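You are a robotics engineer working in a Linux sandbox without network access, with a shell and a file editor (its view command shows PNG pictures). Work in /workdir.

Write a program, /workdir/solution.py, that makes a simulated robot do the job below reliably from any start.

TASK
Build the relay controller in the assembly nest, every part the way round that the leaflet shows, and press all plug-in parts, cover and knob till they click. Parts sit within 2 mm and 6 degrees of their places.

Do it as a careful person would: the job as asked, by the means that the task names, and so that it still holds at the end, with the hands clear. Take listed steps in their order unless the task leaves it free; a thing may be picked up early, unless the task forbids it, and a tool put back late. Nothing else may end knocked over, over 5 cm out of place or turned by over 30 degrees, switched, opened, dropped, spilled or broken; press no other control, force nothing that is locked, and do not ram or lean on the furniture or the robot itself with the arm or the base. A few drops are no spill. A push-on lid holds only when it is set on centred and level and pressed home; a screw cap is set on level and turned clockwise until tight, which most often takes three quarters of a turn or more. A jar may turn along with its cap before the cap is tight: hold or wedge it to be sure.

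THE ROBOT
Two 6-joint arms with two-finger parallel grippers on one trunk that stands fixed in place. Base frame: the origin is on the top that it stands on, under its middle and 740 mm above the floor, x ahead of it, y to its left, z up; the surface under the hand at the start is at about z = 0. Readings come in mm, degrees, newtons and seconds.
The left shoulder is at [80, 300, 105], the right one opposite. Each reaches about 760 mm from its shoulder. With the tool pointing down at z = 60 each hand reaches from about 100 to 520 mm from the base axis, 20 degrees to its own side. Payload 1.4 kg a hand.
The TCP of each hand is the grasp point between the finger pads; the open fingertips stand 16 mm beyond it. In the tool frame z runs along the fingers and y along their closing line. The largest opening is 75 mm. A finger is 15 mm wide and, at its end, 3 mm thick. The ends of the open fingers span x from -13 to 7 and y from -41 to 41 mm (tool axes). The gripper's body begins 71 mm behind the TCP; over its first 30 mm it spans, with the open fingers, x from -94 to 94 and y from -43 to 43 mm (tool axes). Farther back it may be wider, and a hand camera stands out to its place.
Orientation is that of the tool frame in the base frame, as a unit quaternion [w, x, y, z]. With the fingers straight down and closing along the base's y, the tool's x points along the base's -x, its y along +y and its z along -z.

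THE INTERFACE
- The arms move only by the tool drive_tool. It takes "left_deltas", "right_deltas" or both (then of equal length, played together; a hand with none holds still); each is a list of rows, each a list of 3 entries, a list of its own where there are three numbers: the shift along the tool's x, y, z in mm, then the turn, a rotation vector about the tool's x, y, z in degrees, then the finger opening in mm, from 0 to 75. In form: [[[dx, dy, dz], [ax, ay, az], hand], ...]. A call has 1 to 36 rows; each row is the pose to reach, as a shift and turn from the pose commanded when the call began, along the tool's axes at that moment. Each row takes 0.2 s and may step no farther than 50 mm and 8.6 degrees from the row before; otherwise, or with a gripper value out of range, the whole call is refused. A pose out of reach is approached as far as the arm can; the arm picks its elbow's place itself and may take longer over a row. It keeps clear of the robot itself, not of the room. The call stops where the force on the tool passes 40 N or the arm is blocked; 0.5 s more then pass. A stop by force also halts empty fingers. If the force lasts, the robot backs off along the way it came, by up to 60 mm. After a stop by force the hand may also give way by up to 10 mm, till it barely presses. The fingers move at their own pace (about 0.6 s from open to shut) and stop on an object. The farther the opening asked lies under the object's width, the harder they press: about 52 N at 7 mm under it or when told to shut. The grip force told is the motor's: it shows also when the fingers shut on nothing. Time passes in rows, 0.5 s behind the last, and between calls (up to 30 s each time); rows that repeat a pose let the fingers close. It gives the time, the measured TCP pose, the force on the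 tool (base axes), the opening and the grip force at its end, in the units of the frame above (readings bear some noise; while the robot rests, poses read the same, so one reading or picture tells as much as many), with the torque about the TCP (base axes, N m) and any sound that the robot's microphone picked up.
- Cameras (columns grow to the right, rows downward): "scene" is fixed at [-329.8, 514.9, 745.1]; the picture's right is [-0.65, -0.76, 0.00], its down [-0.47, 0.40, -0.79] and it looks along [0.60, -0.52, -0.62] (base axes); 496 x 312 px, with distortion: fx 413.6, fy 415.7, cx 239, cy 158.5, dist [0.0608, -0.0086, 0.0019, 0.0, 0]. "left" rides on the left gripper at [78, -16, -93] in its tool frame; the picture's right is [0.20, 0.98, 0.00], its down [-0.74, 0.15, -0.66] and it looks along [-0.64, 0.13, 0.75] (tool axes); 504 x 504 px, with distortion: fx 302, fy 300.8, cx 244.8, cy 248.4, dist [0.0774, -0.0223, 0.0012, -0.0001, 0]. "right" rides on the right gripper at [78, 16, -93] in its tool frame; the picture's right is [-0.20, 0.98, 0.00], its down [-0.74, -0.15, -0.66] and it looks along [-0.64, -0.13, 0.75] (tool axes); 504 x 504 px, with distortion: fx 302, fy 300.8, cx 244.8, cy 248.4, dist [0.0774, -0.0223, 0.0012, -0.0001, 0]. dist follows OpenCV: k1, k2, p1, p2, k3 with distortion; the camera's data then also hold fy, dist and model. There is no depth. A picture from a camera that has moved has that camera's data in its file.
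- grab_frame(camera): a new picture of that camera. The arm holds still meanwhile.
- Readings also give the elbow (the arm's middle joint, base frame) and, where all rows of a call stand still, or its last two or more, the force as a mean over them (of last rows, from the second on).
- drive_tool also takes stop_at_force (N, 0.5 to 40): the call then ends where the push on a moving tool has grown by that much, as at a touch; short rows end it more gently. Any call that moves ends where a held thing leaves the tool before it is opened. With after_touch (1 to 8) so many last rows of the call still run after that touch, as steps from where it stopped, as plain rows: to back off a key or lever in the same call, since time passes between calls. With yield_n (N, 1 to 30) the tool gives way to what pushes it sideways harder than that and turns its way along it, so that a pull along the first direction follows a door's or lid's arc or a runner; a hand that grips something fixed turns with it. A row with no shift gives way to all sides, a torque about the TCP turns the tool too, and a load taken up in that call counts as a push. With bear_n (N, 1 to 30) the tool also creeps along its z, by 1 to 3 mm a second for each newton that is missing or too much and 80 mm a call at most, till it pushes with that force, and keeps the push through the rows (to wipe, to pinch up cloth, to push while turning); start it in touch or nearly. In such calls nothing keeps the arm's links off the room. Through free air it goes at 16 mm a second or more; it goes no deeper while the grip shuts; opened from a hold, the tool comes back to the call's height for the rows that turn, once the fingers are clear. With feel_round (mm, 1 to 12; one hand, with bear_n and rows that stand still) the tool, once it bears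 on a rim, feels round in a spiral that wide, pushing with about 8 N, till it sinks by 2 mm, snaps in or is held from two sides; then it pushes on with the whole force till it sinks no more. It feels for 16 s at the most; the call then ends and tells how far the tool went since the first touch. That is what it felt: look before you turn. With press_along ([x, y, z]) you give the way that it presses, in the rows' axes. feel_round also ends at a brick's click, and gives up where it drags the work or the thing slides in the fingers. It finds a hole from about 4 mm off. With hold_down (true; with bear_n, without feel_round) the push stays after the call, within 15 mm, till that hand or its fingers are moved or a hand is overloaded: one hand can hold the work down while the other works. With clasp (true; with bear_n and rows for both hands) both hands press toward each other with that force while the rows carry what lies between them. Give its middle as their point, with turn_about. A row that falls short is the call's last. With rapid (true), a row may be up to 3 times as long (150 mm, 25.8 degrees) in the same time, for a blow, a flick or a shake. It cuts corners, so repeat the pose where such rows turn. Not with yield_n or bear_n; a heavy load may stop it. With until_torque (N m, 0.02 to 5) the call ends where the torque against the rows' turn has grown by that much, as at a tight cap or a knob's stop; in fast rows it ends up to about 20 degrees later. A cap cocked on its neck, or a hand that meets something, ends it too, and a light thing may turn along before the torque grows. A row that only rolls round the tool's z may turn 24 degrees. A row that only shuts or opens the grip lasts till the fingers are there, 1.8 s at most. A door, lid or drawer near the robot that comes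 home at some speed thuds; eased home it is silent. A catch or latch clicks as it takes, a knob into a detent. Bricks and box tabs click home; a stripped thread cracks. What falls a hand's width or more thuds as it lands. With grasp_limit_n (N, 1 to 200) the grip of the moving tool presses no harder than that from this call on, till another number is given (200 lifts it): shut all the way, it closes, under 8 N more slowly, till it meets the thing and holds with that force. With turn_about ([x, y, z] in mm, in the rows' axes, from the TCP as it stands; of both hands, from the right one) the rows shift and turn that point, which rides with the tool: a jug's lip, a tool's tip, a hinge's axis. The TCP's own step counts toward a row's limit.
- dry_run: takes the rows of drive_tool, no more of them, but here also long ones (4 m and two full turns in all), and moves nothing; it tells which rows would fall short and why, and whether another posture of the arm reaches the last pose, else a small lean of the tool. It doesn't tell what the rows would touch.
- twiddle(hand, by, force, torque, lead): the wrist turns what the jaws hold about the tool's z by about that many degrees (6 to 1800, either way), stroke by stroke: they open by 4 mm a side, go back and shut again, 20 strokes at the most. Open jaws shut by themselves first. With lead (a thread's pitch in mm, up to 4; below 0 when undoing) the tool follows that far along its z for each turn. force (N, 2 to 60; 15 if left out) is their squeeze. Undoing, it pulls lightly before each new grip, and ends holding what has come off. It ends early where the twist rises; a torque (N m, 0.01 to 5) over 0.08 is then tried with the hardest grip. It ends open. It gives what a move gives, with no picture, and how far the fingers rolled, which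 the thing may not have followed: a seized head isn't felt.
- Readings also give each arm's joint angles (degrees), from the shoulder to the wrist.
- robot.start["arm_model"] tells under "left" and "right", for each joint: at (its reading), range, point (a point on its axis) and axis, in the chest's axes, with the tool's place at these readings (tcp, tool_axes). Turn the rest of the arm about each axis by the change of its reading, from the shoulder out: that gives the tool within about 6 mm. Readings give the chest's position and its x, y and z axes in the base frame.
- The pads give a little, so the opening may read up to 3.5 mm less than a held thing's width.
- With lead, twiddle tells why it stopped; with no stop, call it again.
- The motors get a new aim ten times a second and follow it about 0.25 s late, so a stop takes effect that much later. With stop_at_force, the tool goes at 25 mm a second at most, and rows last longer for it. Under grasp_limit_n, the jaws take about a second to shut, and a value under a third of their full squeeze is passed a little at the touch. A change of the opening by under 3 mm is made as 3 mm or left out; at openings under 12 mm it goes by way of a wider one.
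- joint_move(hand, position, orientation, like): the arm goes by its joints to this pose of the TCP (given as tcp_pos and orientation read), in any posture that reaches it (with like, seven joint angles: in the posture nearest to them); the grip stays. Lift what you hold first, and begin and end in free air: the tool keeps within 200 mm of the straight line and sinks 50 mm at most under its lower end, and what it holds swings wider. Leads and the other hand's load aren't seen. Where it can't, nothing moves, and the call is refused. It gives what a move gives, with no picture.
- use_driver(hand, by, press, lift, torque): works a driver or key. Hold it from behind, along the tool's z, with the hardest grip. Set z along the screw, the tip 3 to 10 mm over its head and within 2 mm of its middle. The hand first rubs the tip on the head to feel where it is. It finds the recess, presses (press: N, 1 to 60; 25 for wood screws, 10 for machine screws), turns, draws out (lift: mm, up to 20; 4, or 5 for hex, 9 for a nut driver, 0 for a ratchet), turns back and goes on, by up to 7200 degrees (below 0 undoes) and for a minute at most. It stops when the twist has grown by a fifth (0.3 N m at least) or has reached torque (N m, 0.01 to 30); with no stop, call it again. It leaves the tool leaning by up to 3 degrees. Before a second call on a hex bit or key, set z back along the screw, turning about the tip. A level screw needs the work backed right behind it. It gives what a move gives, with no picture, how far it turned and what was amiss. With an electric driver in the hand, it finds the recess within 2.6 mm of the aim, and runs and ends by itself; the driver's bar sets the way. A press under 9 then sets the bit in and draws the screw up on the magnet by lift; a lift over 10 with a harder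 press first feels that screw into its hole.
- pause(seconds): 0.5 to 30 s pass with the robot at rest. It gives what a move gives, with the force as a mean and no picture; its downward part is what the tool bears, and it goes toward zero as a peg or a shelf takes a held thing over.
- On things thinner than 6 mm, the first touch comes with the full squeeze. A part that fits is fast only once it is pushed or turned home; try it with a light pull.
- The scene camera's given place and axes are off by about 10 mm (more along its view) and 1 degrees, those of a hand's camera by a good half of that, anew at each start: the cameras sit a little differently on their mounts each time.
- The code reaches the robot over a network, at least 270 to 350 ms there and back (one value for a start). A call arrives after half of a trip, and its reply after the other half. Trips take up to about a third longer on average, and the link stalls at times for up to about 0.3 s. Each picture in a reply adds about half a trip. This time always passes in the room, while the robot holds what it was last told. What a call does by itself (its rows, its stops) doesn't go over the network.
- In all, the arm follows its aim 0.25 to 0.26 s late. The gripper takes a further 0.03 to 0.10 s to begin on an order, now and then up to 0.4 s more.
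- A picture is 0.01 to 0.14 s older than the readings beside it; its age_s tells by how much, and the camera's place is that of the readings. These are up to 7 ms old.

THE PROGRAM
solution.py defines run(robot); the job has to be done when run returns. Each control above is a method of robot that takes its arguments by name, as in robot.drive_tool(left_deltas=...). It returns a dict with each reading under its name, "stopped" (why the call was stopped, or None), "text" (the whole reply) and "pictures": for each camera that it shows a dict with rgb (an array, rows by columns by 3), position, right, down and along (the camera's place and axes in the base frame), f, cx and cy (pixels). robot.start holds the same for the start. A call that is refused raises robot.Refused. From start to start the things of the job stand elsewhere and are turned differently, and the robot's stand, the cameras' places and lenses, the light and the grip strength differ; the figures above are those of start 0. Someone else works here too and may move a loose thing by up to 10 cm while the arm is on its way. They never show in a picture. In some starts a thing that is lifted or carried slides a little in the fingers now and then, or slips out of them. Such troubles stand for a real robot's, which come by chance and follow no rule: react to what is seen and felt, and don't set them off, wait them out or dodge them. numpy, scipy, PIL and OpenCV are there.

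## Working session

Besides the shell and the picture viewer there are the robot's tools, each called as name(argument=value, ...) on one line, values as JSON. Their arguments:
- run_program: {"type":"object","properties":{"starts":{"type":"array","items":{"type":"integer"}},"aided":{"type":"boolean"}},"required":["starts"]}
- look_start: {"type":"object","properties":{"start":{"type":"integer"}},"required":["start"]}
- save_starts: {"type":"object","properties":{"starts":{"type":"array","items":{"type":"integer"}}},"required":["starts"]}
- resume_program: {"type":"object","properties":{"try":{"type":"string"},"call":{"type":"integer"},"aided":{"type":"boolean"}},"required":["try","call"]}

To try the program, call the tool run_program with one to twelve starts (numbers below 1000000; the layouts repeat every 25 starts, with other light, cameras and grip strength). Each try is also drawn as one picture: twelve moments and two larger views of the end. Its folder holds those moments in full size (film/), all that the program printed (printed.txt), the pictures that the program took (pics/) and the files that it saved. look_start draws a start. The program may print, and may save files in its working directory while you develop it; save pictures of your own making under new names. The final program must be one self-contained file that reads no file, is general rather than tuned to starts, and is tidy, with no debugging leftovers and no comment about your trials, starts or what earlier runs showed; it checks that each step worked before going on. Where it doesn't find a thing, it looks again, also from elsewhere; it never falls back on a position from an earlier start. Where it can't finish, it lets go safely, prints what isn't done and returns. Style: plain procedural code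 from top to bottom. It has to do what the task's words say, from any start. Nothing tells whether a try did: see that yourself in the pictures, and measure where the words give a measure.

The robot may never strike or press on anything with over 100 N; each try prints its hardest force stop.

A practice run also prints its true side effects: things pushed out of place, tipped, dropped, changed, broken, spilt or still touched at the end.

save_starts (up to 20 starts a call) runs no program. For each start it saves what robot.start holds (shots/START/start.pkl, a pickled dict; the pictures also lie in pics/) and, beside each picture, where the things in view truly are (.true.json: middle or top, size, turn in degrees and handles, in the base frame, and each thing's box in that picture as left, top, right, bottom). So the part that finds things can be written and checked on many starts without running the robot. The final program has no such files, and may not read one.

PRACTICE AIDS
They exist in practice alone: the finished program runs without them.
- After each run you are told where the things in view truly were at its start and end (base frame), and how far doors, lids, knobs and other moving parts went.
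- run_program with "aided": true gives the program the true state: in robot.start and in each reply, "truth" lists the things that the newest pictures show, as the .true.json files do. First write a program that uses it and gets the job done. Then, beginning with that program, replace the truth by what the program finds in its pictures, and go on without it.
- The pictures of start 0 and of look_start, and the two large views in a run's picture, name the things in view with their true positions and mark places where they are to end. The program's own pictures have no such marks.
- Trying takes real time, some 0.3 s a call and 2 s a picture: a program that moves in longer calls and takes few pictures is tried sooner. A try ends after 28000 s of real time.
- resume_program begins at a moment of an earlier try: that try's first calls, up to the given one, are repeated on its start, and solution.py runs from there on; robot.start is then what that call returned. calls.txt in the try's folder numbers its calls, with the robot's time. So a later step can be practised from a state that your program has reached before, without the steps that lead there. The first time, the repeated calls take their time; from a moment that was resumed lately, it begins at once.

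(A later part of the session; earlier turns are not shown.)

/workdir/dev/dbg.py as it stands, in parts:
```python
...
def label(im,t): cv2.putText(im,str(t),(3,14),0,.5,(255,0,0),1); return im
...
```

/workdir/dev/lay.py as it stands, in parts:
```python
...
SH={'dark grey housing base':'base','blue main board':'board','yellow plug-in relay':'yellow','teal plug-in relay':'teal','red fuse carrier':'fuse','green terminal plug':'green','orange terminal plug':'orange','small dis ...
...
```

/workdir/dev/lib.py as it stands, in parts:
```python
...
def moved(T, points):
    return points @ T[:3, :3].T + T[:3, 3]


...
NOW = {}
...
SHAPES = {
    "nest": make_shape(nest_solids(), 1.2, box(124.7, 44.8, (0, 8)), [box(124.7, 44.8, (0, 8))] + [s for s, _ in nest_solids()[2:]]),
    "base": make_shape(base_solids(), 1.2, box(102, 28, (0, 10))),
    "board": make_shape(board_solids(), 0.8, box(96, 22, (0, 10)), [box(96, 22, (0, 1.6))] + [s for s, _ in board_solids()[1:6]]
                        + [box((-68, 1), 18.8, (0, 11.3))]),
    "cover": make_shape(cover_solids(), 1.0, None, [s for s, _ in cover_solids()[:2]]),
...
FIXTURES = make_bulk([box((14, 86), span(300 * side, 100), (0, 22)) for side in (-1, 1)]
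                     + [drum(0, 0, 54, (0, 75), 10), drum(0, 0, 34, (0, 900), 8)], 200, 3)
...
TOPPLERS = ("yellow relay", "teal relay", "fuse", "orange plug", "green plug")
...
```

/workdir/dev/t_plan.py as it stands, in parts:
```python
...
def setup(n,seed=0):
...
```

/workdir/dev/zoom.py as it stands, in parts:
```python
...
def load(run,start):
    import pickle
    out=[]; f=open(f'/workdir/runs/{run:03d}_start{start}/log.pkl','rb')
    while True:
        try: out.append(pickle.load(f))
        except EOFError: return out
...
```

```bash
cd /workdir; cat src/80_planning.py src/85_handling.py
```

```text
# ---------------------------------------------------------------- planning grasps
# A grasp is a dict: the tool's pose in the thing's frame, the width between the jaws, and a cost.

def pinches(aims, closing, width, angles, cost=0):
    """Grasps that put the pads on some points, close along x (0) or y (1) and lean by some angles from the top."""
    return [dict(tool=shift(*aim) @ yawed(90 - 90 * closing) @ pitched(angle) @ yawed(flip) @ DOWN @ shift(z=-11), width=width,
                 cost=cost + 0.3 * np.hypot(*aim[:2])) for aim in aims for angle in angles for flip in (0, 180)]


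def toppler_grasps(kind):
    """Grasps of the top, with which the part can be built in, then of the middle and of the foot."""
    half, top = SHAPES[kind]["half"], SHAPES[kind]["corners"][-1, 2]
    return [grasp for closing in (1, 0) for z, angles, cost in [(top - 3.5, range(-36, 37, 12), 0), (top - 11, range(0, 360, 15), 0),
                                                                (0.4 * top - 3.8, range(0, 360, 15), 3)]
            for grasp in pinches([(0, 0, z)], closing, 2 * half[closing], angles, cost + 25 * (1 - closing))]


LEANS = range(-60, 61, 10)
GRASPS = {kind: toppler_grasps(kind) for kind in TOPPLERS}
GRASPS.update(
    base=pinches([(x, 0, 7.5) for x in (0, -35, 35, -70, 70, -93, 93)], 1, 56, LEANS),
    board=pinches([(14.4, 0, 18)], 1, 27.4, LEANS) + pinches([(-88, 0, 11)], 1, 32, LEANS) + pinches([(88, 0, 11)], 1, 25, LEANS),
    cover=pinches([(x, 0, z) for x, z in ((0, 25), (-35, 25), (35, 25), (-64, 29), (64, 29), (-94, 8), (94, 8))], 1, 56, LEANS),
    display=pinches([(0, 0, 9.5)], 1, 44, LEANS) + pinches([(0, 0, 9.5), (0, -14, 9.5), (0, 14, 11)], 0, 40, LEANS, 10),
    knob=[dict(grasp, tool=yawed(yaw) @ grasp["tool"]) for yaw in range(0, 180, 20) for grasp in pinches([(0, 0, 10)], 1, 19.5, LEANS)])
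HOVER = 32
KEEP_FREE = make_bulk([box(130, 50, (0, 50))], 500)


def lean_of(T):
    """Degrees by which the tool leans from straight down."""
    return np.degrees(np.arccos(np.clip(-T[2, 2], -1, 1)))


def strain(hand, T, gap, table, ways):
    """How awkward it is for the tool to be at T and at some poses on its way there; None where it can't be."""
    if lean_of(T) > 66:
        return None
    postures = [joints_for(hand, P, 3) for P in [T] + ways]
    if any(q is None for q in postures):
        return None
    room = min(leeway(gripper_bulks(hand, P, gap), table, 4) for P in [T] + ways)
    links, gripper = link_bulks(true_chain(hand, postures[0])), gripper_bulks(hand, T, gap)
    if (room < 0.9 or leeway(links[2:], table) < 5 or leeway(gripper, table_of(links[:2])) < 8
            or leeway(gripper + links, table_of([(PILLARS[OTHER[hand]], np.eye(4))])) < 15):
        return None
    return 0.6 * lean_of(T) + 2 * max(0, 15 - min(map(spare, postures))) + 3 * (4 - room)


def ways_to_take(thing, T, hands=tuple(SIDE)):
    """The ways in which a thing at T can be taken, the best first: grasps with their hand and opening."""
    table, own = surroundings([thing]), table_of([(SHAPES[thing["kind"]]["bulk"], np.eye(4))])
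    ways = []
    for grasp, hand in itertools.product(GRASPS[thing["kind"]], hands):
        tool = T @ grasp["tool"]
        if lean_of(tool) > 66 or joints_for(hand, tool @ shift(z=-2), 2) is None:
            continue
        for back, extra in [(0, 13), (2, 13), (0, 7), (2, 7), (3.5, 10)]:
            local = grasp["tool"] @ shift(z=-back)
            if leeway(gripper_bulks(hand, T @ local, grasp["width"] + extra)[:4], table, 2) > 0.9:
                cost = strain(hand, T @ local, grasp["width"] + extra, table, [T @ local @ shift(z=-HOVER), raised(T @ local, 25)])
                if cost is not None and leeway(gripper_bulks(hand, local, grasp["width"] + 2), own) > 0.2:
                    ways.append(dict(grasp, tool=local, hand=hand, opening=grasp["width"] + extra,
                                     cost=grasp["cost"] + cost + 2 * back + 13 - extra + NOW["chance"].uniform(0, NOW["doubt"])))
                break
    return sorted(ways, key=lambda way: way["cost"])


def placing_strain(thing, way, T, height):
    """The strain of lowering a thing that is held in some way to T, from some height, and of letting go of it there."""
    tool = T @ way["tool"]
    return strain(way["hand"], tool, way["width"] + 6, surroundings([thing]), [raised(tool, height), tool @ shift(z=-20)])


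MEETING_PLACES = [(290, 0, 190), (240, 0, 220), (300, 70, 170), (300, -70, 170), (340, 0, 240)]


def meeting(thing, giving, taking):
    """Where a thing can pass from one hand to the other, or None."""
    giver, taker = giving["hand"], taking["hand"]
    for back in (0, 12, HOVER):
        if leeway(gripper_bulks(taker, taking["tool"] @ shift(z=-back), taking["width"] + 10),
                  table_of(gripper_bulks(giver, giving["tool"], giving["width"])), 6) < 4:
            return None
    options = []
    for place, stance in itertools.product(MEETING_PLACES, STANCES):
        T = pose(stance[:3, :3] @ taking["tool"][:3, :3].T, place)
        if lean_of(T @ giving["tool"]) < 105:
            postures = [unchain(giver, T @ giving["tool"]), unchain(taker, T @ taking["tool"])]
            if all(q is not None and spare(q) > 6 for q in postures):
                options.append((-min(25, *map(spare, postures)) + 0.01 * stride(postures[0], PARKINGS[0]), len(options), T))
    table = surroundings([thing], 20)
    for _, _, T in sorted(options)[:25]:
        postures = [(way["hand"], joints_for(way["hand"], T @ way["tool"] @ shift(z=-back), 4))
                    for way in (giving, taking) for back in (0, HOVER + 5)]
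        if all(q is not None and arm_leeways(hand, q, table).min() > 20 for hand, q in postures):
            links = [link_bulks(true_chain(hand, q)) for hand, q in postures[::2]]
            if min(leeway(links[k], table_of(arm_bulks(*postures[2 - 2 * k]))) for k in (0, 1)) > 25:
                return T
    return None


def plan_carry(thing, T, seat, height):
    """How to get a thing from T into its seat: the way to take it, and where and how to pass it on if that is needed."""
    ways = ways_to_take(thing, T)
    direct = [(way["cost"] + cost, k) for k, way in enumerate(ways) for cost in [placing_strain(thing, way, seat, height)]
              if cost is not None and lean_of(seat @ way["tool"]) < 41 and np.hypot(*moved(way["tool"], np.array([0, 0, 11]))[:2]) < 40]
    if direct:
        return ways[min(direct)[1]], None, None
    if thing["kind"] not in TOPPLERS:
        return None
    takers = [dict(grasp, hand=hand, opening=grasp["width"] + 10) for grasp in GRASPS[thing["kind"]][:14] for hand in SIDE]
    takers = [dict(way, cost=way["cost"] + cost) for way in takers for cost in [placing_strain(thing, way, seat, height)] if cost is not None]
    pairs = [(giving, taking) for giving in ways for taking in takers if giving["hand"] != taking["hand"]]
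    for giving, taking in sorted(pairs, key=lambda pair: pair[0]["cost"] + 2 * pair[1]["cost"]):
        place = meeting(thing, giving, taking) if giving["cost"] < 75 else None
        if place is not None:
            return giving, place, taking
    return None


def free_places(thing, rest):
    """Poses in which a thing could rest on the mat, clear of the nest and of everything else; the handiest first."""
    shape, nest = SHAPES[thing["kind"]], NOW["things"]["nest"]["pose"]
    table = np.vstack([surroundings([thing], -100), table_of([(KEEP_FREE, nest)])])
    places = []
    for x, y, yaw in NOW["chance"].uniform((170, -450, 0), (560, 450, 360), (700, 3)):
        T = shift(x, y) @ yawed(yaw) @ shift(*-moved(rest, shape["middle"])[:2]) @ rest
        room = leeway([(shape["bulk"], T)], table, 50)
        if room > 14 and (np.abs(moved(inverse(nest), T[:3, 3])[:2]) < (450, 240)).all():
            places.append((abs(x - 330) + 0.5 * abs(y) - 6 * room, len(places), T))
    return [T for _, _, T in sorted(places)]


def plan_move(thing, ways, seat, height):
    """One of some ways to hold a thing and a free place to lay it: one from which it can go to its seat, if possible."""
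    fallback, tested = None, 0
    for T in free_places(thing, min(RESTS[thing["kind"]], key=lambda rest: lean_of(rest @ ways[0]["tool"]) - 30 * (rest[2, 0] != 0))):
        way = next((way for way in ways if placing_strain(thing, way, T, 25) is not None), None)
        if way:
            fallback, tested = fallback or (way, T), tested + 1
            if plan_carry(thing, T, seat, height):
                return way, T
        if tested > 12:
            break
    return fallback
# ---------------------------------------------------------------- handling

FINGERTIPS = np.array([(0, 0, 16.0)])


def follow_hands():
    for hand, thing in NOW["held"].items():
        thing["pose"] = tool_pose(hand) @ thing["grip"]


def sight(thing, picture, spread=(2.5, 2.5, 1.5, 1, 1, 2)):
    """A thing's pose as one picture shows it, and the share of its edges that were found."""
    follow_hands()
    T, quality, _ = fit(views_of(thing["name"], [picture]), SHAPES[thing["kind"]], thing["pose"], spread, (7, 4, 2.5, 1.4, 0.8))
    return T, quality


def sight_held(hand, picture):
    """Learns from the hand's own picture how a thing sits between its fingers, even if it has slid."""
    thing, pads = held_by(hand), tool_pose(hand, picture["joints"]) @ shift(z=10)
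    follow_hands()
    views, shape, widths = views_of(thing["name"], [picture]), SHAPES[thing["kind"]], (7, 4, 2.5, 1.4, 0.8)
    expected = pads @ shift(z=-10) @ thing["grip"]
    T, best, _ = fit(views, shape, expected, (2, 0.6, 2, 0.7, 0.5, 0.7), widths, pads)
    for attempt in range(1 if best > 0.72 else 12):
        slid = twist(NOW["chance"].normal(size=6) * (4, 0, 4, 0, 0.15, 0) * (attempt > 0))
        other, quality, _ = fit(views, shape, pads @ slid @ inverse(pads) @ expected, (3, 0.6, 3, 2, 5, 2), widths, pads)
        if quality > best + 0.05 or quality > best and apart(other, expected)[1] > 5:
            T, best = other, quality
    say("   held q %.2f" % best, np.round(untwist(inverse(pads) @ T @ inverse(expected) @ pads) * [1, 1, 1, 57, 57, 57], 1))
    if best < 0.35:
        raise Trouble(f"the {thing['name']} doesn't sit between the fingers as it should")
    thing["grip"] = shift(z=10) @ inverse(pads) @ T
    follow_hands()


def held_by(hand):
    """The thing that a hand holds. If it has slipped out, it is thought to lie below the hand."""
    thing = NOW["held"][hand]
    if NOW["gap"][hand] < 0.5 * thing["width"]:
        del NOW["held"][hand]
        record(thing["name"], shift(*tool_pose(hand)[:2, 3]) @ RESTS[thing["kind"]][0])
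        raise Trouble(f"the {thing['name']} slipped out of the fingers")
    return thing


def reach(hand, T, opening=None):
    """Goes through free air to a tool pose."""
    q = joints_for(hand, T, 0)
    if q is None:
        raise Trouble(f"the {hand} arm can't reach that far")
    if stride(q, NOW["joints"][hand]) > 40:
        travel(hand, q, opening)
    else:
        glide(hand, T, opening=opening)


def close_on(thing, way):
    """Brings the open fingers round a thing, by sight, and closes them; gives its pose in the tool frame."""
    hand, T = way["hand"], thing["pose"]
    for _ in range(3):
        reach(hand, T @ way["tool"] @ shift(z=-HOVER), way["opening"])
        T, quality = sight(thing, snap(hand), (4, 4, 4, 0.7, 0.7, 0.7) if "grip" in thing else (2.5, 2.5, 1, 0.7, 0.7, 1.5))
        off = untwist(inverse(tool_pose(hand) @ shift(z=HOVER)) @ T @ way["tool"])
        say("   hover q %.2f" % quality, np.round(off * [1, 1, 1, 57, 57, 57], 1))
        if quality < 0.4:
            raise Trouble(f"the {thing['name']} isn't where it was")
        if np.linalg.norm(off[:2]) < 7:
            break
    tool = T @ way["tool"]
    settle(hand, tool @ shift(z=-19), FINGERTIPS, 1.8, tool[:3, 2])
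    for short in (0, 3.5):
        glide(hand, tool @ shift(z=-short), 7)
        if 2 < apart(tool @ shift(z=-short), tool_pose(hand))[0] < 6:
            glide(hand, tool @ shift(z=-short))
        off = untwist(inverse(tool) @ tool_pose(hand))
        if off[2] < -6:
            break
        set_jaws(hand, 0, grasp_limit_n=45)
        say("   closed", np.round(off * [1, 1, 1, 57, 57, 57], 1), NOW["gap"][hand], way["width"])
        if -4 < NOW["gap"][hand] - way["width"] < 1:
            return shift(-off[0], 0, -off[2]) @ inverse(way["tool"])
        if "grip" not in thing:
            break
        set_jaws(hand, way["opening"])
    draw_back(hand, way["opening"], HOVER)
    raise Trouble(f"the fingers missed the {thing['name']}")


def draw_back(hand, opening, distance):
    set_jaws(hand, opening)
    glide(hand, tool_pose(hand) @ shift(z=-distance))


def take(thing, way):
    """Picks a thing up."""
    hand = way["hand"]
    grip = close_on(thing, way)
    NOW["held"][hand] = record(thing["name"], thing["pose"])
    NOW["held"][hand].update(grip=grip, width=way["width"])
    glide(hand, raised(tool_pose(hand), 25))
    sight_held(hand, snap(hand))


def pass_on(giver, place, taking):
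    """Passes the held thing to the other hand."""
    thing = held_by(giver)
    reach(giver, place @ inverse(thing["grip"]))
    sight_held(giver, snap(giver))
    grip = close_on(thing, taking)
    opening = thing["width"] + 12
    thing.update(grip=grip, width=taking["width"])
    NOW["held"] = {taking["hand"]: thing}
    draw_back(giver, opening, HOVER)
    sight_held(taking["hand"], snap(taking["hand"]))


def let_go(hand, T):
    """Opens the fingers and draws them back; the thing is thought to stay at T."""
    thing = NOW["held"].pop(hand)
    placed = record(thing["name"], T)
    draw_back(hand, thing["width"] + 7, 20)
    return placed


def lay_down(hand, T):
    reach(hand, raised(T, 25) @ inverse(held_by(hand)["grip"]))
    sight_held(hand, snap(hand))
    glide(hand, raised(T, -1) @ inverse(held_by(hand)["grip"]), 6)
    let_go(hand, T)
```

```bash
cd /workdir; cat src/90_job.py exp/full.py build.sh; cat dev/dbg.py dev/trc.py dev/brief.sh dev/ed.py
```

```text
# ---------------------------------------------------------------- the job

# For each part: its seat in the nest's frame; the heights above the seat at which it is lined up, the last one a little
# above where it would be stopped if it missed; and the height below which it must have found its way in.
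SEATS = {"base": (shift(z=8), (18, 10.5), 5),
         "board": (shift(z=14), (19, 10.5), 5),
         "yellow relay": (shift(RELAY_XS[0], 0, 16), (16, 9), 5),
         "teal relay": (shift(RELAY_XS[1], 0, 16), (16, 9), 5),
         "second yellow relay": (shift(RELAY_XS[2], 0, 16), (16, 9), 5),
         "fuse": (shift(FUSE_X, 0, 16.3), (16, 9), 4.8),
         "display": (shift(48, 0, 28), (18, 11), 6.5),
         "cover": (shift(z=16), (58, 22, 14), 5),
         "knob": (shift(48, -12, 56), (17, 10), 5.5),
         "orange plug": (shift(88, 0, 23.8), (18, 11), 6.7),
         "green plug": (shift(-88, 0, 23.8) @ yawed(180), (18, 11), 6.7)}
LAID_IN = ("base", "board")
SEARCH = [(0, 0), (0, 0), (1.2, 0), (-1.2, 0), (0, 0.9), (0, -0.9), (1.8, 0.6), (-1.8, -0.6), (0.8, -1.4), (-0.8, 1.4)]


def seat_of(name):
    return NOW["things"]["nest"]["pose"] @ SEATS[name][0]


def seen_seat(name, picture):
    """A part's seat as one picture shows it: first by the nest with all that is built in, then by what takes the part."""
    follow_hands()
    nest = NOW["things"]["nest"]["pose"]
    built = [part for part in PARTS if NOW["things"].get(part, {}).get("built")]
    stages = [(["nest"] + built, (2.5, 2.5, 1.5, 0.5, 0.5, 0.7), (7, 4, 2.5, 1.4, 0.8)),
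              (built[1:] or built, (0.7, 0.7, 0.3, 0.1, 0.1, 0.3), (2, 1.3, 0.8))]
    T = nest
    for names, spread, widths in stages[:1 + bool(built)]:
        shape = joined([(SHAPES[kind_of(each)], inverse(nest) @ NOW["things"][each]["pose"]) for each in names])
        views = [(picture, camera, [(s, T @ inverse(nest) @ P if s is SHAPES["nest"] or s is SHAPES["base"] else P) for s, P in others])
                 for _, camera, others in views_of(names, [picture])]
        T, quality, _ = fit(views, shape, T, spread, widths, pose(None, (T @ SEATS[name][0])[:3, 3]))
        say("   anchor q %.2f" % quality, (inverse(seat_of(name)) @ T @ SEATS[name][0])[:3, 3])
        if quality < 0.3:
            raise Trouble(f"the {names[0]} isn't where it was")
    return T @ SEATS[name][0]


def put_aside(name):
    """Lays a part on a free place, from which it can be built in."""
    thing = NOW["things"][name]
    ways = [dict(hand=hand, tool=inverse(thing["grip"]), width=thing["width"]) for hand in NOW["held"]]
    move = plan_move(thing, ways or ways_to_take(thing, thing["pose"])[:12], seat_of(name), SEATS[name][1][0])
    if move is None:
        raise Trouble(f"the {name} can't be moved")
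    say("move", name, move[0]["hand"], move[0].get("cost"), move[1][:3, 3])
    if not ways:
        take(thing, move[0])
    lay_down(move[0]["hand"], move[1])


def clear_nest():
    """Moves the parts that lie on the nest or against it."""
    nest = NOW["things"]["nest"]
    for _ in range(6):
        picture = look_at(middle_of(nest), 260)
        refresh(picture)
        gather(PARTS, [picture])
        zone = table_of([(KEEP_FREE, nest["pose"])])

        def in_the_way(name):
            return leeway([(SHAPES[kind_of(name)]["bulk"], NOW["things"][name]["pose"])], zone) < 0

        names = [name for name in PARTS[1:] if name in NOW["things"] and in_the_way(name)]
        if not names:
            return
        for name in names:
            locate(name)
            if in_the_way(name):
                put_aside(name)
    raise Trouble("the nest can't be cleared")


def fetch(name):
    """Gets a part into a hand that can build it in, laying it elsewhere first if need be."""
    for _ in range(4):
        thing = locate(name)
        plan = plan_carry(thing, thing["pose"], seat_of(name), SEATS[name][1][0])
        if plan is None:
            put_aside(name)
            continue
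        way, place, taking = plan
        say("carry", name, way["hand"], "cost %.0f" % way["cost"], "handover" if taking else "direct")
        mark("plan " + name)
        take(thing, way)
        if taking:
            pass_on(way["hand"], place, taking)
        return
    raise Trouble(f"the {name} can't be brought to its seat")


def misfit(name, seat):
    """How far a part is from its seat: sideways at most, and upward at most."""
    T, corners = NOW["things"][name]["pose"], SHAPES[kind_of(name)]["corners"][::2] * (name != "knob")
    off = moved(T, corners) - moved(seat, corners)
    say("   misfit", np.round(untwist(inverse(seat) @ T) * [1, 1, 1, 57, 57, 57], 1))
    return np.linalg.norm(off[:, :2], axis=1).max(), off[:, 2].max()


def insert(name):
    """Sets the held part down on its seat, here and there till it sinks in; then presses it home and lets go of it."""
    hand, (_, heights, entered) = next(iter(NOW["held"])), SEATS[name]
    thing = held_by(hand)
    underside = SHAPES[thing["kind"]]["corners"][::2]

    def look():
        picture = snap(hand)
        sight_held(hand, picture)
        return seen_seat(name, picture)

    reach(hand, raised(seat_of(name), heights[0]) @ inverse(thing["grip"]))
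    for attempt, offset in enumerate(SEARCH):
        for height in heights[-1 if attempt else 0:]:
            aim = look() @ shift(*offset)
            settle(hand, raised(aim, height) @ inverse(thing["grip"]), moved(thing["grip"], underside), 0.9 if height == heights[-1] else 2.5)
        mark("lined " + name)
        glide(hand, raised(aim, -1.5) @ inverse(thing["grip"]), 3)
        sideways, upward = misfit(name, look())
        if upward < entered or attempt % 3 == 2:
            push(hand, moved(thing["grip"], np.zeros(3)), 8 if name in LAID_IN else 33)
            sideways, upward = misfit(name, look())
        if NOW["clicks"] or sideways < 3 and upward < 3:
            let_go(hand, seat_of(name))["built"] = True
            return
        glide(hand, raised(tool_pose(hand), heights[-1] + 1 - upward), 4)
    glide(hand, raised(tool_pose(hand), heights[0] - heights[-1]))
    raise Trouble(f"the {name} doesn't go in")


def press_home(name):
    """Presses on a part with the closed fingertips."""
    thing = NOW["things"][name]
    spot = moved(thing["pose"], np.array((0, 8, 20.3) if name == "display" else (0, 0, SHAPES[thing["kind"]]["corners"][-1, 2])))
    table, options = surroundings([thing]), []
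    for hand, stance in itertools.product(SIDE, STANCES):
        T = shift(*spot) @ stance @ shift(z=-16)
        cost = strain(hand, raised(T, 2), 0, table, [raised(T, 18)]) if lean_of(T) < 40 else None
        if cost is not None:
            options.append((cost + 0.02 * stride(joints_for(hand, raised(T, 2)), NOW["joints"][hand]), len(options), hand, T))
    if not options:
        raise Trouble(f"the {name} can't be pressed")
    _, _, hand, T = min(options)
    glide(hand, raised(tool_pose(hand), 12))
    reach(hand, raised(T, 18), 0)
    T = seen_seat(name, snap(hand)) @ inverse(thing["pose"]) @ T
    settle(hand, raised(T, 6), FINGERTIPS, 1.5)
    glide(hand, raised(T, -2), 4)
    push(hand, FINGERTIPS[0], 34)
    glide(hand, raised(T, 18))


def build_in(name):
    if name == "base":
        clear_nest()
    fetch(name)
    mark("held " + name)
    NOW["clicks"] = 0
    insert(name)
    for _ in range(3):
        if name in LAID_IN or NOW["clicks"]:
            return
        press_home(name)
    NOW["things"][name]["built"] = False
    raise Trouble(f"the {name} doesn't click")


def free_hands():
    """Lays aside what is still held."""
    for hand in list(NOW["held"]):
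        set_jaws(hand, 0)
        put_aside(held_by(hand)["name"])


def assemble(names):
    for name in names:
        for attempt in range(4):
            try:
                NOW["doubt"] = 12 * attempt
                free_hands()
                build_in(name)
                mark("built " + name)
                break
            except Trouble as trouble:
                say("TROUBLE", trouble)
                mark("trouble " + name)
        else:
            return name
    return None
def run(robot):
    robot=Logged(robot)
    try:
        begin(robot); survey(); mark('survey')
        for name in PARTS:
            if assemble([name]):
                say('LEFT',name)
                if name in LAID_IN: break
        for hand in SIDE: travel(hand,PARKINGS[0])
    except Exception: say(_tb.format_exc())
#!/bin/bash
# build.sh [experiment file]  -> lib.py (library only) and solution.py
cd /workdir
python - "$@" <<'P'
import glob,sys
lib='\n\n'.join(open(f).read() for f in sorted(glob.glob('src/*.py')))
open("dev/lib.py","w").write(lib+"\n\nLOUD=[]\ndef say(*a): LOUD and print(*a)\ndef mark(*a): pass\n")
import re
if sys.argv[1:]==['final']: lib=''.join(l for l in lib.splitlines(True) if not re.match(r'\s*(say|mark)\(',l))
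if len(sys.argv)>1: open('solution.py','w').write(lib if sys.argv[1]=='final' else lib+'\n\n'+open('dev/logger.py').read()+'\n\n'+open(sys.argv[1]).read())
P
from lib import *
import lib,pickle,time,sys
from zoom import zoom,tile,load,frames
np.set_printoptions(precision=2,suppress=True,linewidth=200)
def overlay(pic,scene,cam=None,box=None,s=400,gamma=.8,ks=None,pad=10):
    cam=camera_pose(pic) if cam is None else cam; sc=[(m,inverse(cam)@T) for m,T in scene]
    SS=[edge_samples(pic,*sc[k],sc[:k]+sc[k+1:]) for k in (ks or range(len(sc)))]; SS=[S for S in SS if S is not None]
    if box is None:
        if SS: p=np.vstack([S['pixels'] for S in SS]); box=np.r_[p.min(0)-pad,p.max(0)+pad].astype(int)
        else: box=np.array([0,0,504,504])
    box=np.array(box)
    if s>50: s=s/max(box[2]-box[0],box[3]-box[1])
    im=zoom(pic['rgb'],[int(b) for b in box],s,gamma,grid=0)
    for S in SS:
        for p,h in zip((S['pixels']-box[:2]+.5)*s-.5,S['coloured']): cv2.circle(im,(int(p[0]*16),int(p[1]*16)),12,(255,0,255) if h else (0,255,255),-1,cv2.LINE_AA,4)
    return im
def label(im,t): cv2.putText(im,str(t),(3,14),0,.5,(255,0,0),1); return im
class Start:
    def __init__(s,L): s.start=L[0][2]
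def replay(run,n,tags=None):
    """{tag: (state at the mark, pictures taken since the previous mark)}"""
    L=load(run,n); begin(Start(L)); out={}; raw=[]
    for name,k,r in L[1:]:
        if name=='grab_frame': raw.append((r['pictures'][k['camera']],k['camera'],dict(NOW['joints']),dict(NOW['gap'])))
        elif name=='mark':
            if tags is None or k['tag'] in tags: out[k['tag']]=(r,raw)
            raw=[]
        elif isinstance(r,dict) and 'left_tcp_pos' in r: note(r)
    return out
def enter(state,raw=()):
    NOW.update(pickle.loads(pickle.dumps(state))); keep=dict(NOW['joints']),dict(NOW['gap']); P=[]
    for p,h,j,g in raw:
        NOW['joints'],NOW['gap']=j,g; P.append(develop(p,h))
    NOW['joints'],NOW['gap']=keep
    return P
def marks(run,n):
    """list of (tag, call, state, raw pictures since the previous mark)"""
    L=load(run,n); begin(Start(L)); out=[]; raw=[]
    for name,k,r in L[1:]:
        if name=='grab_frame': raw.append((r['pictures'][k['camera']],k['camera'],dict(NOW['joints']),dict(NOW['gap'])))
        elif name=='mark': out.append((k['tag'],k['call'],r,raw)); raw=[]
        elif isinstance(r,dict) and 'left_tcp_pos' in r: note(r)
    return out
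def at(run,n,call,M={}):
    if (run,n) not in M: M.clear(); M[run,n]=marks(run,n)
    tag,c,st,raw=next(m for m in M[run,n] if m[1]>=call); return enter(st,raw)
def scene_of(*names): return [(SHAPES[NOW['things'][k]['kind']],NOW['things'][k]['pose']) for k in names]
def calls(run,n): return [x for x in load(run,n) if x[0] not in('mark','start')]
def pic(L,i): return label(L[i-1][2]['pictures'][L[i-1][1]['camera']]['rgb'].copy(),i)
def last_pic(L,i):
    while L[i-1][0]!='grab_frame': i-=1
    return pic(L,i)
def asm(T=None):
    nest=NOW['things']['nest']['pose']; T=nest if T is None else T
    return [(SHAPES[t['kind']],T@inverse(nest)@t['pose']) for t in NOW['things'].values() if t['built'] or t['name']=='nest']
def held(): return [(SHAPES[t['kind']],t['pose']) for t in NOW['held'].values()]
from dbg import *
def trace(run,n,a,b):
    L=[x for x in load(run,n) if x[0] not in('mark','start')]
    at(run,n,a)
    for i in range(a,b+1):
        name,k,r=L[i-1]
        if name=='grab_frame': print(i,'pic',k); continue
        for h in SIDE:
            if h+'_deltas' in k or k.get('hand')==h:
                q=unchain(h,read_pose(r,h),1); T=tool_pose(h,q)
                print(i,name,h,len(k.get(h+'_deltas',[])),T[:3,3],'tip',moved(T,np.array([0,0,16.])),'F',r[h+'_contact_force'],'gap',r[h+'_finger_gap'],r['stopped'],[x for x in r if not x.startswith(('left','right','chest')) and x not in('t','text','stopped','pictures')])
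    return L
if __name__=='__main__':
    L=trace(17,1,173,184)
    L=trace(17,1,201,204); print(L[202][2]['text'])
#!/bin/bash
# brief.sh run [start] : key lines of the logs
for d in /workdir/runs/$(printf %03d $1)_start${2:-*}; do echo "== $d"; grep -E 'misfit|TROUBLE|stopped|heard|## built|carry|move |LEFT|Error|blank|press' $d/dbg.txt | grep -v 'sank and bears' | sed 's/  */ /g; s/real.*//; s/; the commanded.*//' | cut -c1-110; done
def sub(f,a,b,n=1):
    p='/workdir/src/'+f; s=open(p).read(); assert a in s,(f,a); open(p,'w').write(s.replace(a,b) if n==0 else s.replace(a,b,n))
def between(f,a,b,new):
    p='/workdir/src/'+f; s=open(p).read(); i=s.index(a); j=s.index(b,i) if b else len(s); open(p,'w').write(s[:i]+new+s[j:])
```

View /workdir/start0/pics/000_scene.png

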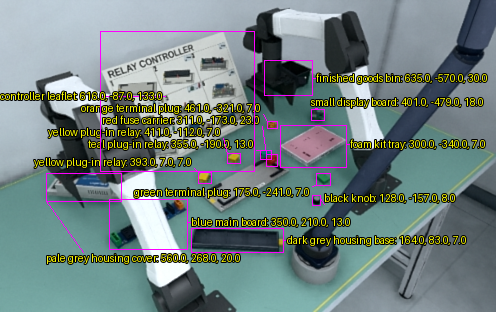

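```bash
cd /workdir; cat dev/logger.py exp/feel.py dev/lay.py dev/t_plan.py; ls runs | tail -12; ls shots | tr '\n' ' '; du -sh runs; df -h . | tail -1
```

```text
# ---- development logging
import pickle as _pk, time as _tm, traceback as _tb
np.set_printoptions(precision=2,suppress=True,linewidth=200)
class Logged:
    def __init__(s,r): s.r=r; s.start=r.start; s.Refused=r.Refused; s.n=0; s.f=open('log.pkl','wb'); _pk.dump(('start',{},r.start),s.f); s.t0=_tm.time()
    def mark(s,tag):
        _pk.dump(('mark',dict(tag=tag,call=s.n),{k:v for k,v in NOW.items() if k!='robot'}),s.f); s.f.flush()
        say('##',tag,'real',round(_tm.time()-s.t0),'cpu',round(_tm.process_time()))
    def __getattr__(s,name):
        def f(**k):
            try: r=getattr(s.r,name)(**k)
            except s.Refused as e:
                _pk.dump((name,k,str(e)),s.f); s.f.flush(); say('REFUSED',name,e); raise
            s.n+=1; _pk.dump((name,k,r),s.f); s.f.flush(); return r
        return f
def restore(robot,run,start,tag):
    f=open(f'/workdir/runs/{run:03d}_start{start}/log.pkl','rb')
    while True:
        n,k,r=_pk.load(f)
        if n=='mark' and k['tag']==tag: break
    NOW.clear(); NOW.update(r,robot=robot); robot.n=k['call']
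_dbg=open('dbg.txt','w')
def say(*a): print('%4d %5.0f'%(NOW['robot'].n,NOW['reply']['t']),*a,file=_dbg,flush=True)
def mark(tag): NOW['robot'].mark(tag)
import os
def run(robot):
    n=int(os.getcwd().split('start')[-1])
    robot=Logged(robot); restore(robot,13,n,'lined yellow relay'); note(robot.start)
    hand=next(iter(NOW['held'])); thing=NOW['held'][hand]; board=NOW['things']['board']
    def look():
        p=snap(hand); sight_held(hand,p,(1,.5,1.5,1,3,1)); T,q=sight(board,p,(2.5, 2.5, 1.5, 0.5, 0.5, 0.7))
        say('off',q,untwist(inverse(T@SEATS['yellow relay'][1])@thing['pose'])*[1,1,1,57,57,57]); return T
    T=look(); tool=T@SEATS['yellow relay'][1]@inverse(thing['grip'])
    glide(hand,raised(tool,7),4); look()
    down=inverse(tool_pose(hand))[:3,:3]@[0,0,-1]
    st=send({hand:[NOW['command'][hand]]*3},bear_n=25,feel_round=3,press_along=down.tolist())
    say(st,NOW['reply']['text'],list(NOW['reply'])); look()
    restate(hand); say(NOW['reply']['text'][:300]); look()
import json,glob,numpy as np
SH={'dark grey housing base':'base','blue main board':'board','yellow plug-in relay':'yellow','teal plug-in relay':'teal','red fuse carrier':'fuse','green terminal plug':'green','orange terminal plug':'orange','small display board':'display','pale grey housing cover':'cover','black knob':'knob','foam kit tray':'tray','controller leaflet':'leaflet','finished goods bin':'bin'}
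def things(n):
    out={}
    for f in sorted(glob.glob(f'/workdir/shots/{n}/pics/*.true.json')):
        for t in json.load(open(f))['things']:
            out[(SH.get(t['name'],t['name']),)+tuple(t['centre'])]=t
    return [(k[0],t) for k,t in out.items()]
from dbg import *
from lay import things
import pickle
KIND={'yellow':'yellow relay','teal':'teal relay','green':'green plug','orange':'orange plug'}
def setup(n,seed=0):
    class R: start=pickle.load(open(f'/workdir/shots/{n}/start.pkl','rb'))
    begin(R); ch=np.random.default_rng(seed)
    for h in SIDE: NOW['joints'][h]=NOW['command'][h]=PARKINGS[0]; NOW['gap'][h]=0
    for k,t in things(n):
        kind=KIND.get(k,k); name=kind if kind not in NOW['things'] else 'second '+kind
        x,y,z=t['centre']; yaw=t['yaw']
        if kind in TOPPLERS:
            rest=RESTS[kind][ch.integers(2)]; T=shift(x,y,t['foot_top_z'][0])@yawed(yaw)@shift(*-moved(rest,SHAPES[kind]['corners'].mean(0))[:2])@rest
        else: T=shift(x,y,t['foot_top_z'][0])@yawed(yaw)@shift(4.35*(kind=='base'))
        record(name,T)
    tray=NOW['things']['tray']['pose']
    if 'leaflet' in NOW['things']:
        l=NOW['things']['leaflet']['pose']
        if l[:3,0]@tray[:3,0]<0: tray=tray@yawed(180)
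    elif tray[0,1]<0: tray=tray@yawed(180)
    record('nest',tray@shift(-270))
    if 'leaflet' not in NOW['things']: record('leaflet',tray@shift(-250,300))
if __name__=='__main__':
  for n in map(int,sys.argv[1:]):
    setup(n); nest=NOW['things']['nest']['pose']; out=[]
    for name in PARTS:
        t0=time.time()
        if name in NOW['things']:
            th=NOW['things'][name]; plan=plan_carry(th,th['pose'],seat_of(name),SEATS[name][1][0])
            if plan is None:
                ways=ways_to_take(th,th['pose'])
                mv=plan_move(th,ways[:12],seat_of(name),SEATS[name][1][0]) if ways else None
                ok=mv and plan_carry(th,mv[1],seat_of(name),SEATS[name][1][0])
                out.append('%s(%d,%d):%s %.0fs'%(name,*middle_of(th)[:2],'NOGRASP' if not ways else 'move' if ok else 'MOVE?' if mv else 'NOMOVE',time.time()-t0))
        else: out.append(name+'?')
        record(name,seat_of(name))['built']=True
    print(n,'nest(%d,%d) %d'%(*nest[:2,3],np.degrees(np.arctan2(nest[1,0],nest[0,0]))),'; '.join(out),flush=True)
016_start22
016_start6
017_start1
017_start11
017_start15
017_start20
018_start1
018_start11
018_start15
018_start20
018_start22
018_start6
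0 1 10 11 12 13 14 15 16 17 18 19 2 20 21 22 23 24 25 26 3 4 5 50 6 7 8 9 3.3G	runs
/dev/vda        252G  4.8G   77G   6% /
```

```bash
cd /workdir; for r in 14 15 16 17; do dev/brief.sh $r | head -70; done 2>&1 | cut -c1-130 | head -230
```

```text
== /workdir/runs/014_start1
heard: snap
== /workdir/runs/015_start1
== /workdir/runs/016_start1
 26 48 carry base left cost 15 direct
 46 82 misfit [ 0.1 -0.5 1. 0.1 -0. -0. ]
 48 85 ## built base 
 50 88 carry board left cost 4 direct
 71 120 misfit [-1.9 1.1 9.6 -0.1 0.5 0.1]
 78 143 misfit [-0.2 -0.1 1.4 0.8 0.2 0.2]
 97 184 misfit [ 0.4 0.2 1.5 0.4 0.2 -0. ]
 116 224 misfit [ 0.2 0.5 1.5 -0.1 0.2 -0.1]
 117 226 TROUBLE the board doesn't go in
 119 228 move board left None [357.68 408.93 0. ]
 121 233 TROUBLE the left arm was stopped on its way: None
 123 235 move board left None [338.53 430.89 0. ]
 130 248 carry board left cost 13 direct
 151 278 misfit [-1.8 0.5 1.5 0.1 0.4 -0. ]
 159 288 misfit [-0.9 -0.8 1.8 -0.2 0.4 -0.1]
 168 300 misfit [-1.3 -0.8 1.8 0.7 0.2 0. ]
 182 332 misfit [-0.6 0.4 1.6 0.4 0.2 0.1]
 183 334 TROUBLE the board doesn't go in
 185 336 move board left None [354.2 416.6 0. ]
 187 344 TROUBLE the left arm was stopped on its way: None
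 189 346 move board left None [330.23 426.29 0. ]
 196 355 carry board left cost 11 direct
 213 381 misfit [-6.1 -0.4 9.9 1. 1.2 0.1]
 222 407 misfit [-6. -0.2 9.1 0. 1.1 -0. ]
 241 445 misfit [ 0. 0.3 1.7 0.4 0.3 -0.1]
 260 486 misfit [-0.3 0.9 1.6 0.2 0.4 -0.1]
 261 488 TROUBLE the board doesn't go in
 263 490 move board left None [356.04 412.52 0. ]
 265 498 TROUBLE the left arm was stopped on its way: None
 267 500 move board left None [322.39 426.17 0. ]
 274 514 carry board left cost 52 direct
 290 536 misfit [ 0.8 0.2 9.1 -0.3 0.2 0.1]
 301 550 misfit [-0.8 0.1 1.5 0.2 0.3 0. ]
 309 560 misfit [-0.9 -0.9 2. 1.6 0.4 0.2]
 321 580 misfit [-0.9 -0.8 2.1 0.8 0.7 0.1]
 322 581 TROUBLE the board doesn't go in
 324 584 move board left None [342.85 408.33 0. ]
 331 597 carry board left cost 21 direct
 353 627 misfit [-1. -0.4 1.6 0.4 0.4 0.1]
 363 655 misfit [-0.8 0.1 1.1 0.4 0.3 0.2]
 382 696 misfit [ 1.3 -0.2 0.2 0.4 -0.2 -0.3]
 384 700 ## built board 
 386 705 TROUBLE the left arm was stopped on its way: None
 390 714 carry yellow relay right cost 26 handover
 421 770 heard snap
 422 770 misfit [ 1. 0.1 -0.2 -0.8 -2.5 1.7]
 424 773 ## built yellow relay 
 428 783 carry teal relay right cost 23 handover
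 440 810 TROUBLE the teal relay isn't where it was
 442 813 move teal relay right None [433.17 6.23 6.25]
 452 837 carry teal relay right cost 49 handover
 463 861 TROUBLE the teal relay isn't where it was
 465 864 move teal relay right None [442.63 -39.97 6.25]
 475 883 carry teal relay right cost 47 handover
 486 903 TROUBLE the teal relay isn't where it was
 488 906 move teal relay right None [188.06 8.38 6.25]
 498 926 carry teal relay right cost 35 handover
 509 945 TROUBLE the teal relay isn't where it was
 511 948 move teal relay right None [402.99 -29.54 6.25]
 521 971 carry teal relay right cost 49 handover
 538 1007 TROUBLE the left arm was stopped on its way: None
 540 1009 move teal relay right None [189.67 -9.96 6.25]
 549 1025 carry teal relay right cost 20 handover
 573 1078 heard snap
 574 1078 misfit [ 1.5 -0.1 -0.6 0.1 -0.7 0.3]
 576 1081 ## built teal relay 
 580 1091 carry second yellow relay right cost 23 handover
 607 1138 TROUBLE no clear way for the left arm
 609 1141 TROUBLE the second yellow relay can't be moved
== /workdir/runs/017_start1
 24 43 carry base left cost 16 direct
 44 78 misfit [-0.1 -0.2 1.1 0.2 -0.2 -0. ]
 46 82 ## built base 
 48 85 carry board left cost 4 direct
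 63 119 misfit [-1. 0. 0.9 -0.1 0.3 0.1]
 65 123 ## built board 
 70 137 carry yellow relay right cost 23 handover
 104 219 misfit [-0.1 -0.3 2.3 0.4 -0.2 -0.3]
 112 231 heard snap
 113 232 ## built yellow relay 
 118 249 carry teal relay right cost 23 handover
 151 321 misfit [ 1.4 2.5 4.6 0.9 -0.6 -0.2]
 159 345 misfit [-0. 0. 0.7 1. 0.6 0.1]
 167 358 heard snap
 168 359 ## built teal relay 
 172 370 carry second yellow relay right cost 25 handover
 186 394 TROUBLE the fingers missed the second yellow relay
 188 396 second yellow relay blank 0.40
 192 405 carry second yellow relay left cost 59 handover
 204 430 TROUBLE the right arm was stopped on its way: None
 206 432 move second yellow relay left None [430.81 10.88 14.5 ]
 215 450 carry second yellow relay left cost 61 handover
 241 515 misfit [-2.2 1.2 6. 1.9 3.9 -0.2]
 255 547 misfit [-1.4 1.1 3.1 0.8 2.5 -0.2]
 263 572 misfit [-0.1 0.6 5.1 1.9 2.1 -0.4]
 271 597 misfit [-2.3 1.3 6. 0.7 2.4 -0.9]
 272 599 TROUBLE the second yellow relay doesn't go in
 274 601 TROUBLE the second yellow relay can't be moved
 274 601 LEFT second yellow relay
== /workdir/runs/017_start11
 24 41 carry base right cost 2 direct
 27 52 TROUBLE the base isn't where it was
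 31 57 carry base right cost 7 direct
 48 79 misfit [ 1.6 0.5 1.1 0.2 -0.3 -0.2]
 50 82 ## built base 
 52 84 carry board left cost 10 direct
 74 135 misfit [-0.9 2.1 1.3 0.5 0.1 0.4]
 76 139 ## built board 
 81 152 carry yellow relay right cost 13 handover
 105 204 heard snap
 107 205 misfit [ 3.2 1. -2.2 -0.4 -2.6 -0.4]
 109 208 ## built yellow relay 
 113 217 carry teal relay right cost 14 handover
 138 263 TROUBLE the fingers missed the teal relay
 140 265 move teal relay right None [315.26 123.26 6.25]
 150 285 carry teal relay left cost 20 handover
 171 325 TROUBLE the fingers missed the teal relay
 173 327 move teal relay left None [318.23 137.93 6.25]
 183 350 carry teal relay left cost 30 handover
 220 432 misfit [ 1.3 0.3 3.3 2.1 -1.2 -1.6]
 233 462 misfit [ 1.3 0.5 3.7 0.6 0.2 -0.3]
 247 492 misfit [ 2.8 -0.5 6.5 -0.6 -0.9 -0.8]
 261 523 misfit [ 2.4 -0.6 6.9 -0.9 -0.8 -1. ]
 262 525 TROUBLE the teal relay doesn't go in
 264 527 TROUBLE the teal relay can't be moved
 264 527 LEFT teal relay
 266 534 heard thud
== /workdir/runs/017_start15
 24 44 carry base left cost 61 direct
 46 74 misfit [ 1.5 -0.2 3.8 -0.8 -1.6 -0.3]
 59 88 misfit [-0.1 -0. 0.9 -0. 0.1 0.2]
 61 91 ## built base 
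 63 95 carry board left cost 12 direct
 81 128 misfit [-1. -0.6 1.3 0.3 0.4 -0. ]
 83 132 ## built board 
 88 149 move yellow relay right 35.35224061200486 [270.88 250.32 6.25]
 110 188 TROUBLE the right arm was stopped on its way: None
 114 194 carry yellow relay left cost 27 handover
 146 266 misfit [-0. 1.8 2.6 2.8 1.7 -1.3]
```

```bash
cd /workdir; grep -h 'stopped' runs/017_*/dbg.txt | sed 's/^ *[0-9]* *[0-9]* *//' | cut -c1-220 | sort | uniq -c | sort -rn | head -30; for s in 1 20; do dev/brief.sh 18 $s | head -90; done | cut -c1-100
```

```text
      2 TROUBLE the right arm was stopped on its way: None
      1 stopped: stopped in row 3 (left hand): it sank and bears again, or is held from two sides; the commanded pose is now the measured one [1.5, -0.2, -7.5]
      1 stopped: stopped in row 3 (left hand): it sank and bears again, or is held from two sides; the commanded pose is now the measured one [-1.5, -0.4, -4.0]
      1 stopped: stopped in row 3 (left hand): it sank and bears again, or is held from two sides; the commanded pose is now the measured one [-0.4, 1.2, -7.1]
      1 stopped: stopped in row 3 (left hand): it sank and bears again, or is held from two sides; the commanded pose is now the measured one [-0.2, 1.2, -6.6]
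== /workdir/runs/018_start1
 24 42 carry base left cost 16 direct
 45 78 misfit [ 0. -0.3 0.8 -0.2 -0.1 0.1]
 47 82 misfit [ 0.4 -0.5 1. 0. -0.1 0.1]
 49 86 ## built base 
 51 89 carry board left cost 4 direct
 69 117 misfit [ 0.2 -0. 0.4 0.2 -0.3 0.2]
 71 122 misfit [-0.6 -0.4 -0.3 0.5 -0. 0. ]
 73 126 ## built board 
 78 141 carry yellow relay right cost 21 handover
 108 202 misfit [-1.2 0.1 5.2 0.1 0.1 0.1]
 113 208 misfit [ 0.6 0.1 4.7 0.5 -0.1 0.1]
 114 212 heard snap
 115 212 misfit [ 0.5 -0.3 -0.1 -0.1 0.5 -0. ]
 117 216 ## built yellow relay 
 126 245 carry teal relay right cost 34 handover
 158 300 misfit [ 1. -0.4 3.2 0.9 -0.1 0. ]
 160 305 misfit [ 2. 0.3 -0.5 1.2 0.2 0.3]
 168 318 heard snap
 169 320 ## built teal relay 
 173 330 carry second yellow relay right cost 23 handover
 203 380 misfit [ 0.9 -0.8 4.9 0.2 -0.1 0.4]
 204 385 heard snap
 205 385 misfit [ 2. -0.4 -0.4 -0.1 -0.4 0.6]
 207 389 ## built second yellow relay 
 211 395 carry fuse right cost 14 handover
 242 450 misfit [-1. -0.2 6.3 0.4 0.1 0.7]
 248 456 misfit [-0.5 0.1 6.3 -0. 0.4 -0.3]
 256 464 misfit [ 0.2 0.4 6.4 0.5 -0.1 0.1]
 257 469 heard snap
 258 469 misfit [-0.3 0.1 2. 0.7 0.2 0.1]
 260 472 ## built fuse 
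 265 486 carry display right cost 8 direct
 280 512 misfit [-0.3 -0.3 10.1 0.4 0.2 -0.2]
 287 520 misfit [-1.5 -0.4 9.9 0.5 0.7 0.1]
 292 527 misfit [-0.6 -0.4 9.8 0.1 0.8 0. ]
 293 531 stopped: stopped in row 11 (right hand): the arm was blocked
 294 531 misfit [ 1. -0.5 10.6 1.7 -0.6 0.1]
 305 545 misfit [ 2.4 1.2 4.2 0.6 -0. -0.2]
 306 549 heard snap
 306 549 stopped: stopped in row 10 (right hand): the force on the tool passed its limit at 40 N (th
 307 549 misfit [ 1.6 -0.1 3.6 1.3 -0.5 0. ]
 309 554 ## built display 
 311 556 carry cover left cost 17 direct
 324 578 TROUBLE the nest isn't where it was
 326 581 move cover left None [337.9 415.86 0. ]
 333 592 carry cover left cost 11 direct
 346 610 TROUBLE the nest isn't where it was
 348 614 move cover left None [303.81 392.91 0. ]
 355 626 carry cover left cost 11 direct
 367 644 TROUBLE the board isn't where it was
 369 647 move cover left None [322.97 427.72 0. ]
 376 658 carry cover left cost 38 direct
 389 677 TROUBLE the board isn't where it was
 389 677 LEFT cover
 391 680 move cover left None [345.83 370.33 0. ]
 400 700 carry knob right cost 15 direct
 434 748 misfit [ 1.2 1.8 7.5 -0.3 0.7 -0.4]
 445 760 misfit [-0.7 -0.8 0.2 -0.6 -0.1 0.2]
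 446 763 heard snap
 446 763 stopped: stopped in row 11 (right hand): the force on the tool passed its limit at 40 N (th
 447 763 misfit [-0. -1. -1.9 -0.7 0.5 -0.2]
 449 766 ## built knob 
 453 775 move orange plug right 19.921902231612577 [429.75 82.58 6.4 ]
 475 808 carry orange plug left cost 21 handover
 522 883 misfit [-1.3 0.4 -0.2 0.7 -0.4 -0.1]
 523 888 heard snap
 524 888 misfit [-1. 0.3 -0.9 0.1 0.1 0. ]
 526 891 ## built orange plug 
 530 900 carry green plug right cost 21 handover
 563 960 TROUBLE the fingers missed the green plug
 565 962 move green plug right None [ 327.63 -288.97 6.45]
 575 986 carry green plug right cost 27 handover
 607 1046 TROUBLE the fingers missed the green plug
 609 1048 move green plug right None [431.22 4.85 6.45]
 619 1069 carry green plug right cost 34 handover
 634 1091 TROUBLE the fingers missed the green plug
 638 1098 carry green plug right cost 44 handover
 651 1118 TROUBLE the fingers missed the green plug
 651 1118 LEFT green plug
== /workdir/runs/018_start20
 26 45 move knob right 0.03932926992102104 [411.32 1.07 0. ]
 47 83 carry base right cost 41 direct
 70 117 misfit [-0.5 1.2 1.3 -0. 0. 0. ]
 72 122 misfit [-1. 1.4 1.5 -0. -0.1 -0. ]
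 74 126 ## built base 
 76 128 carry board left cost 4 direct
 98 164 misfit [-0.6 -0.3 0.3 0.4 0.1 0.1]
 100 169 misfit [-0.3 -0.3 0.4 0.8 0.1 0.1]
 102 172 ## built board 
 move = plan_move(thing, ways or ways_to_take(thing, thing["pose"])[:12], seat_of(name), SEATS[name]
IndexError: list index out of range
```

```bash
cd /workdir/dev; cat > maps.py <<'E'
from t_plan import *
import lay
lay.SH['rework bin']='bin'
COL={'nest':(150,150,150),'base':(60,60,60),'board':(0,0,255),'cover':(0,160,255),'yellow relay':(220,190,0),'teal relay':(0,170,170),'fuse':(255,0,0),'orange plug':(255,120,0),'green plug':(0,200,0),'display':(0,90,40),'knob':(120,0,120),'tray':(255,150,200),'bin':(0,0,0),'leaflet':(100,100,255)}
def draw(S=0.3,t=''):
    W,H=int(1500*S),int(1050*S); im=np.full((H,W,3),255,np.uint8)
    px=lambda p:(np.stack([750-p[...,1],950-p[...,0]],-1)*S).round().astype(np.int32)
    for s in (1,-1):
        for r in (675,737): cv2.circle(im,tuple(map(int,px(np.array([80,300*s])))),int(r*S),(225,225,225),1)
    for c in FIXTURES['clouds']: cv2.polylines(im,[cv2.convexHull(px(c))],True,(90,90,90),1)
    for th in NOW['things'].values():
        cv2.polylines(im,[cv2.convexHull(px(moved(th['pose'],SHAPES[th['kind']]['corners'])))],True,COL[th['kind']],1+(th['kind'] in TOPPLERS))
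    return label(im,t)
if __name__=='__main__':
    ims=[]
    for n in map(int,sys.argv[1:]):
        setup(n); ims.append(draw(t=n))
    while len(ims)%4: ims.append(ims[0]*0)
    cv2.imwrite('../v/a.png',np.vstack([np.hstack(ims[i:i+4]) for i in range(0,len(ims),4)])[...,::-1])
E
python maps.py 2 3 7 8 17 18 21 24 9 15 20 0; python - <<'E'
import json,glob
for n in (1,9):
  f=sorted(glob.glob(f'/workdir/shots/{n}/pics/*.true.json'))[-1]; d=json.load(open(f)); print(list(d)); print(d['things'][0]); print([t['name'] for t in d['things']])
E
```

```text
['time_s', 'things']
{'name': 'dark grey housing base', 'centre': [185.0, 88.0, 7.0], 'size': [213.0, 56.0, 14.0], 'yaw': 103.0, 'tilt': 0, 'foot_top_z': [0.0, 14.0], 'box': [267, 184, 292, 224]}
['dark grey housing base', 'blue main board', 'yellow plug-in relay', 'teal plug-in relay', 'yellow plug-in relay', 'red fuse carrier', 'orange terminal plug', 'small display board', 'pale grey housing cover', 'black knob', 'foam kit tray', 'controller leaflet', 'finished goods bin']
['time_s', 'things']
{'name': 'dark grey housing base', 'centre': [233.0, 141.0, 7.0], 'size': [213.0, 56.0, 14.0], 'yaw': -125.0, 'tilt': 0, 'foot_top_z': [0.0, 14.0], 'box': [204, 111, 232, 127]}
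['dark grey housing base', 'blue main board', 'yellow plug-in relay', 'teal plug-in relay', 'yellow plug-in relay', 'red fuse carrier', 'green terminal plug', 'orange terminal plug', 'small display board', 'pale grey housing cover', 'black knob', 'foam kit tray', 'controller leaflet', 'rework bin']
```

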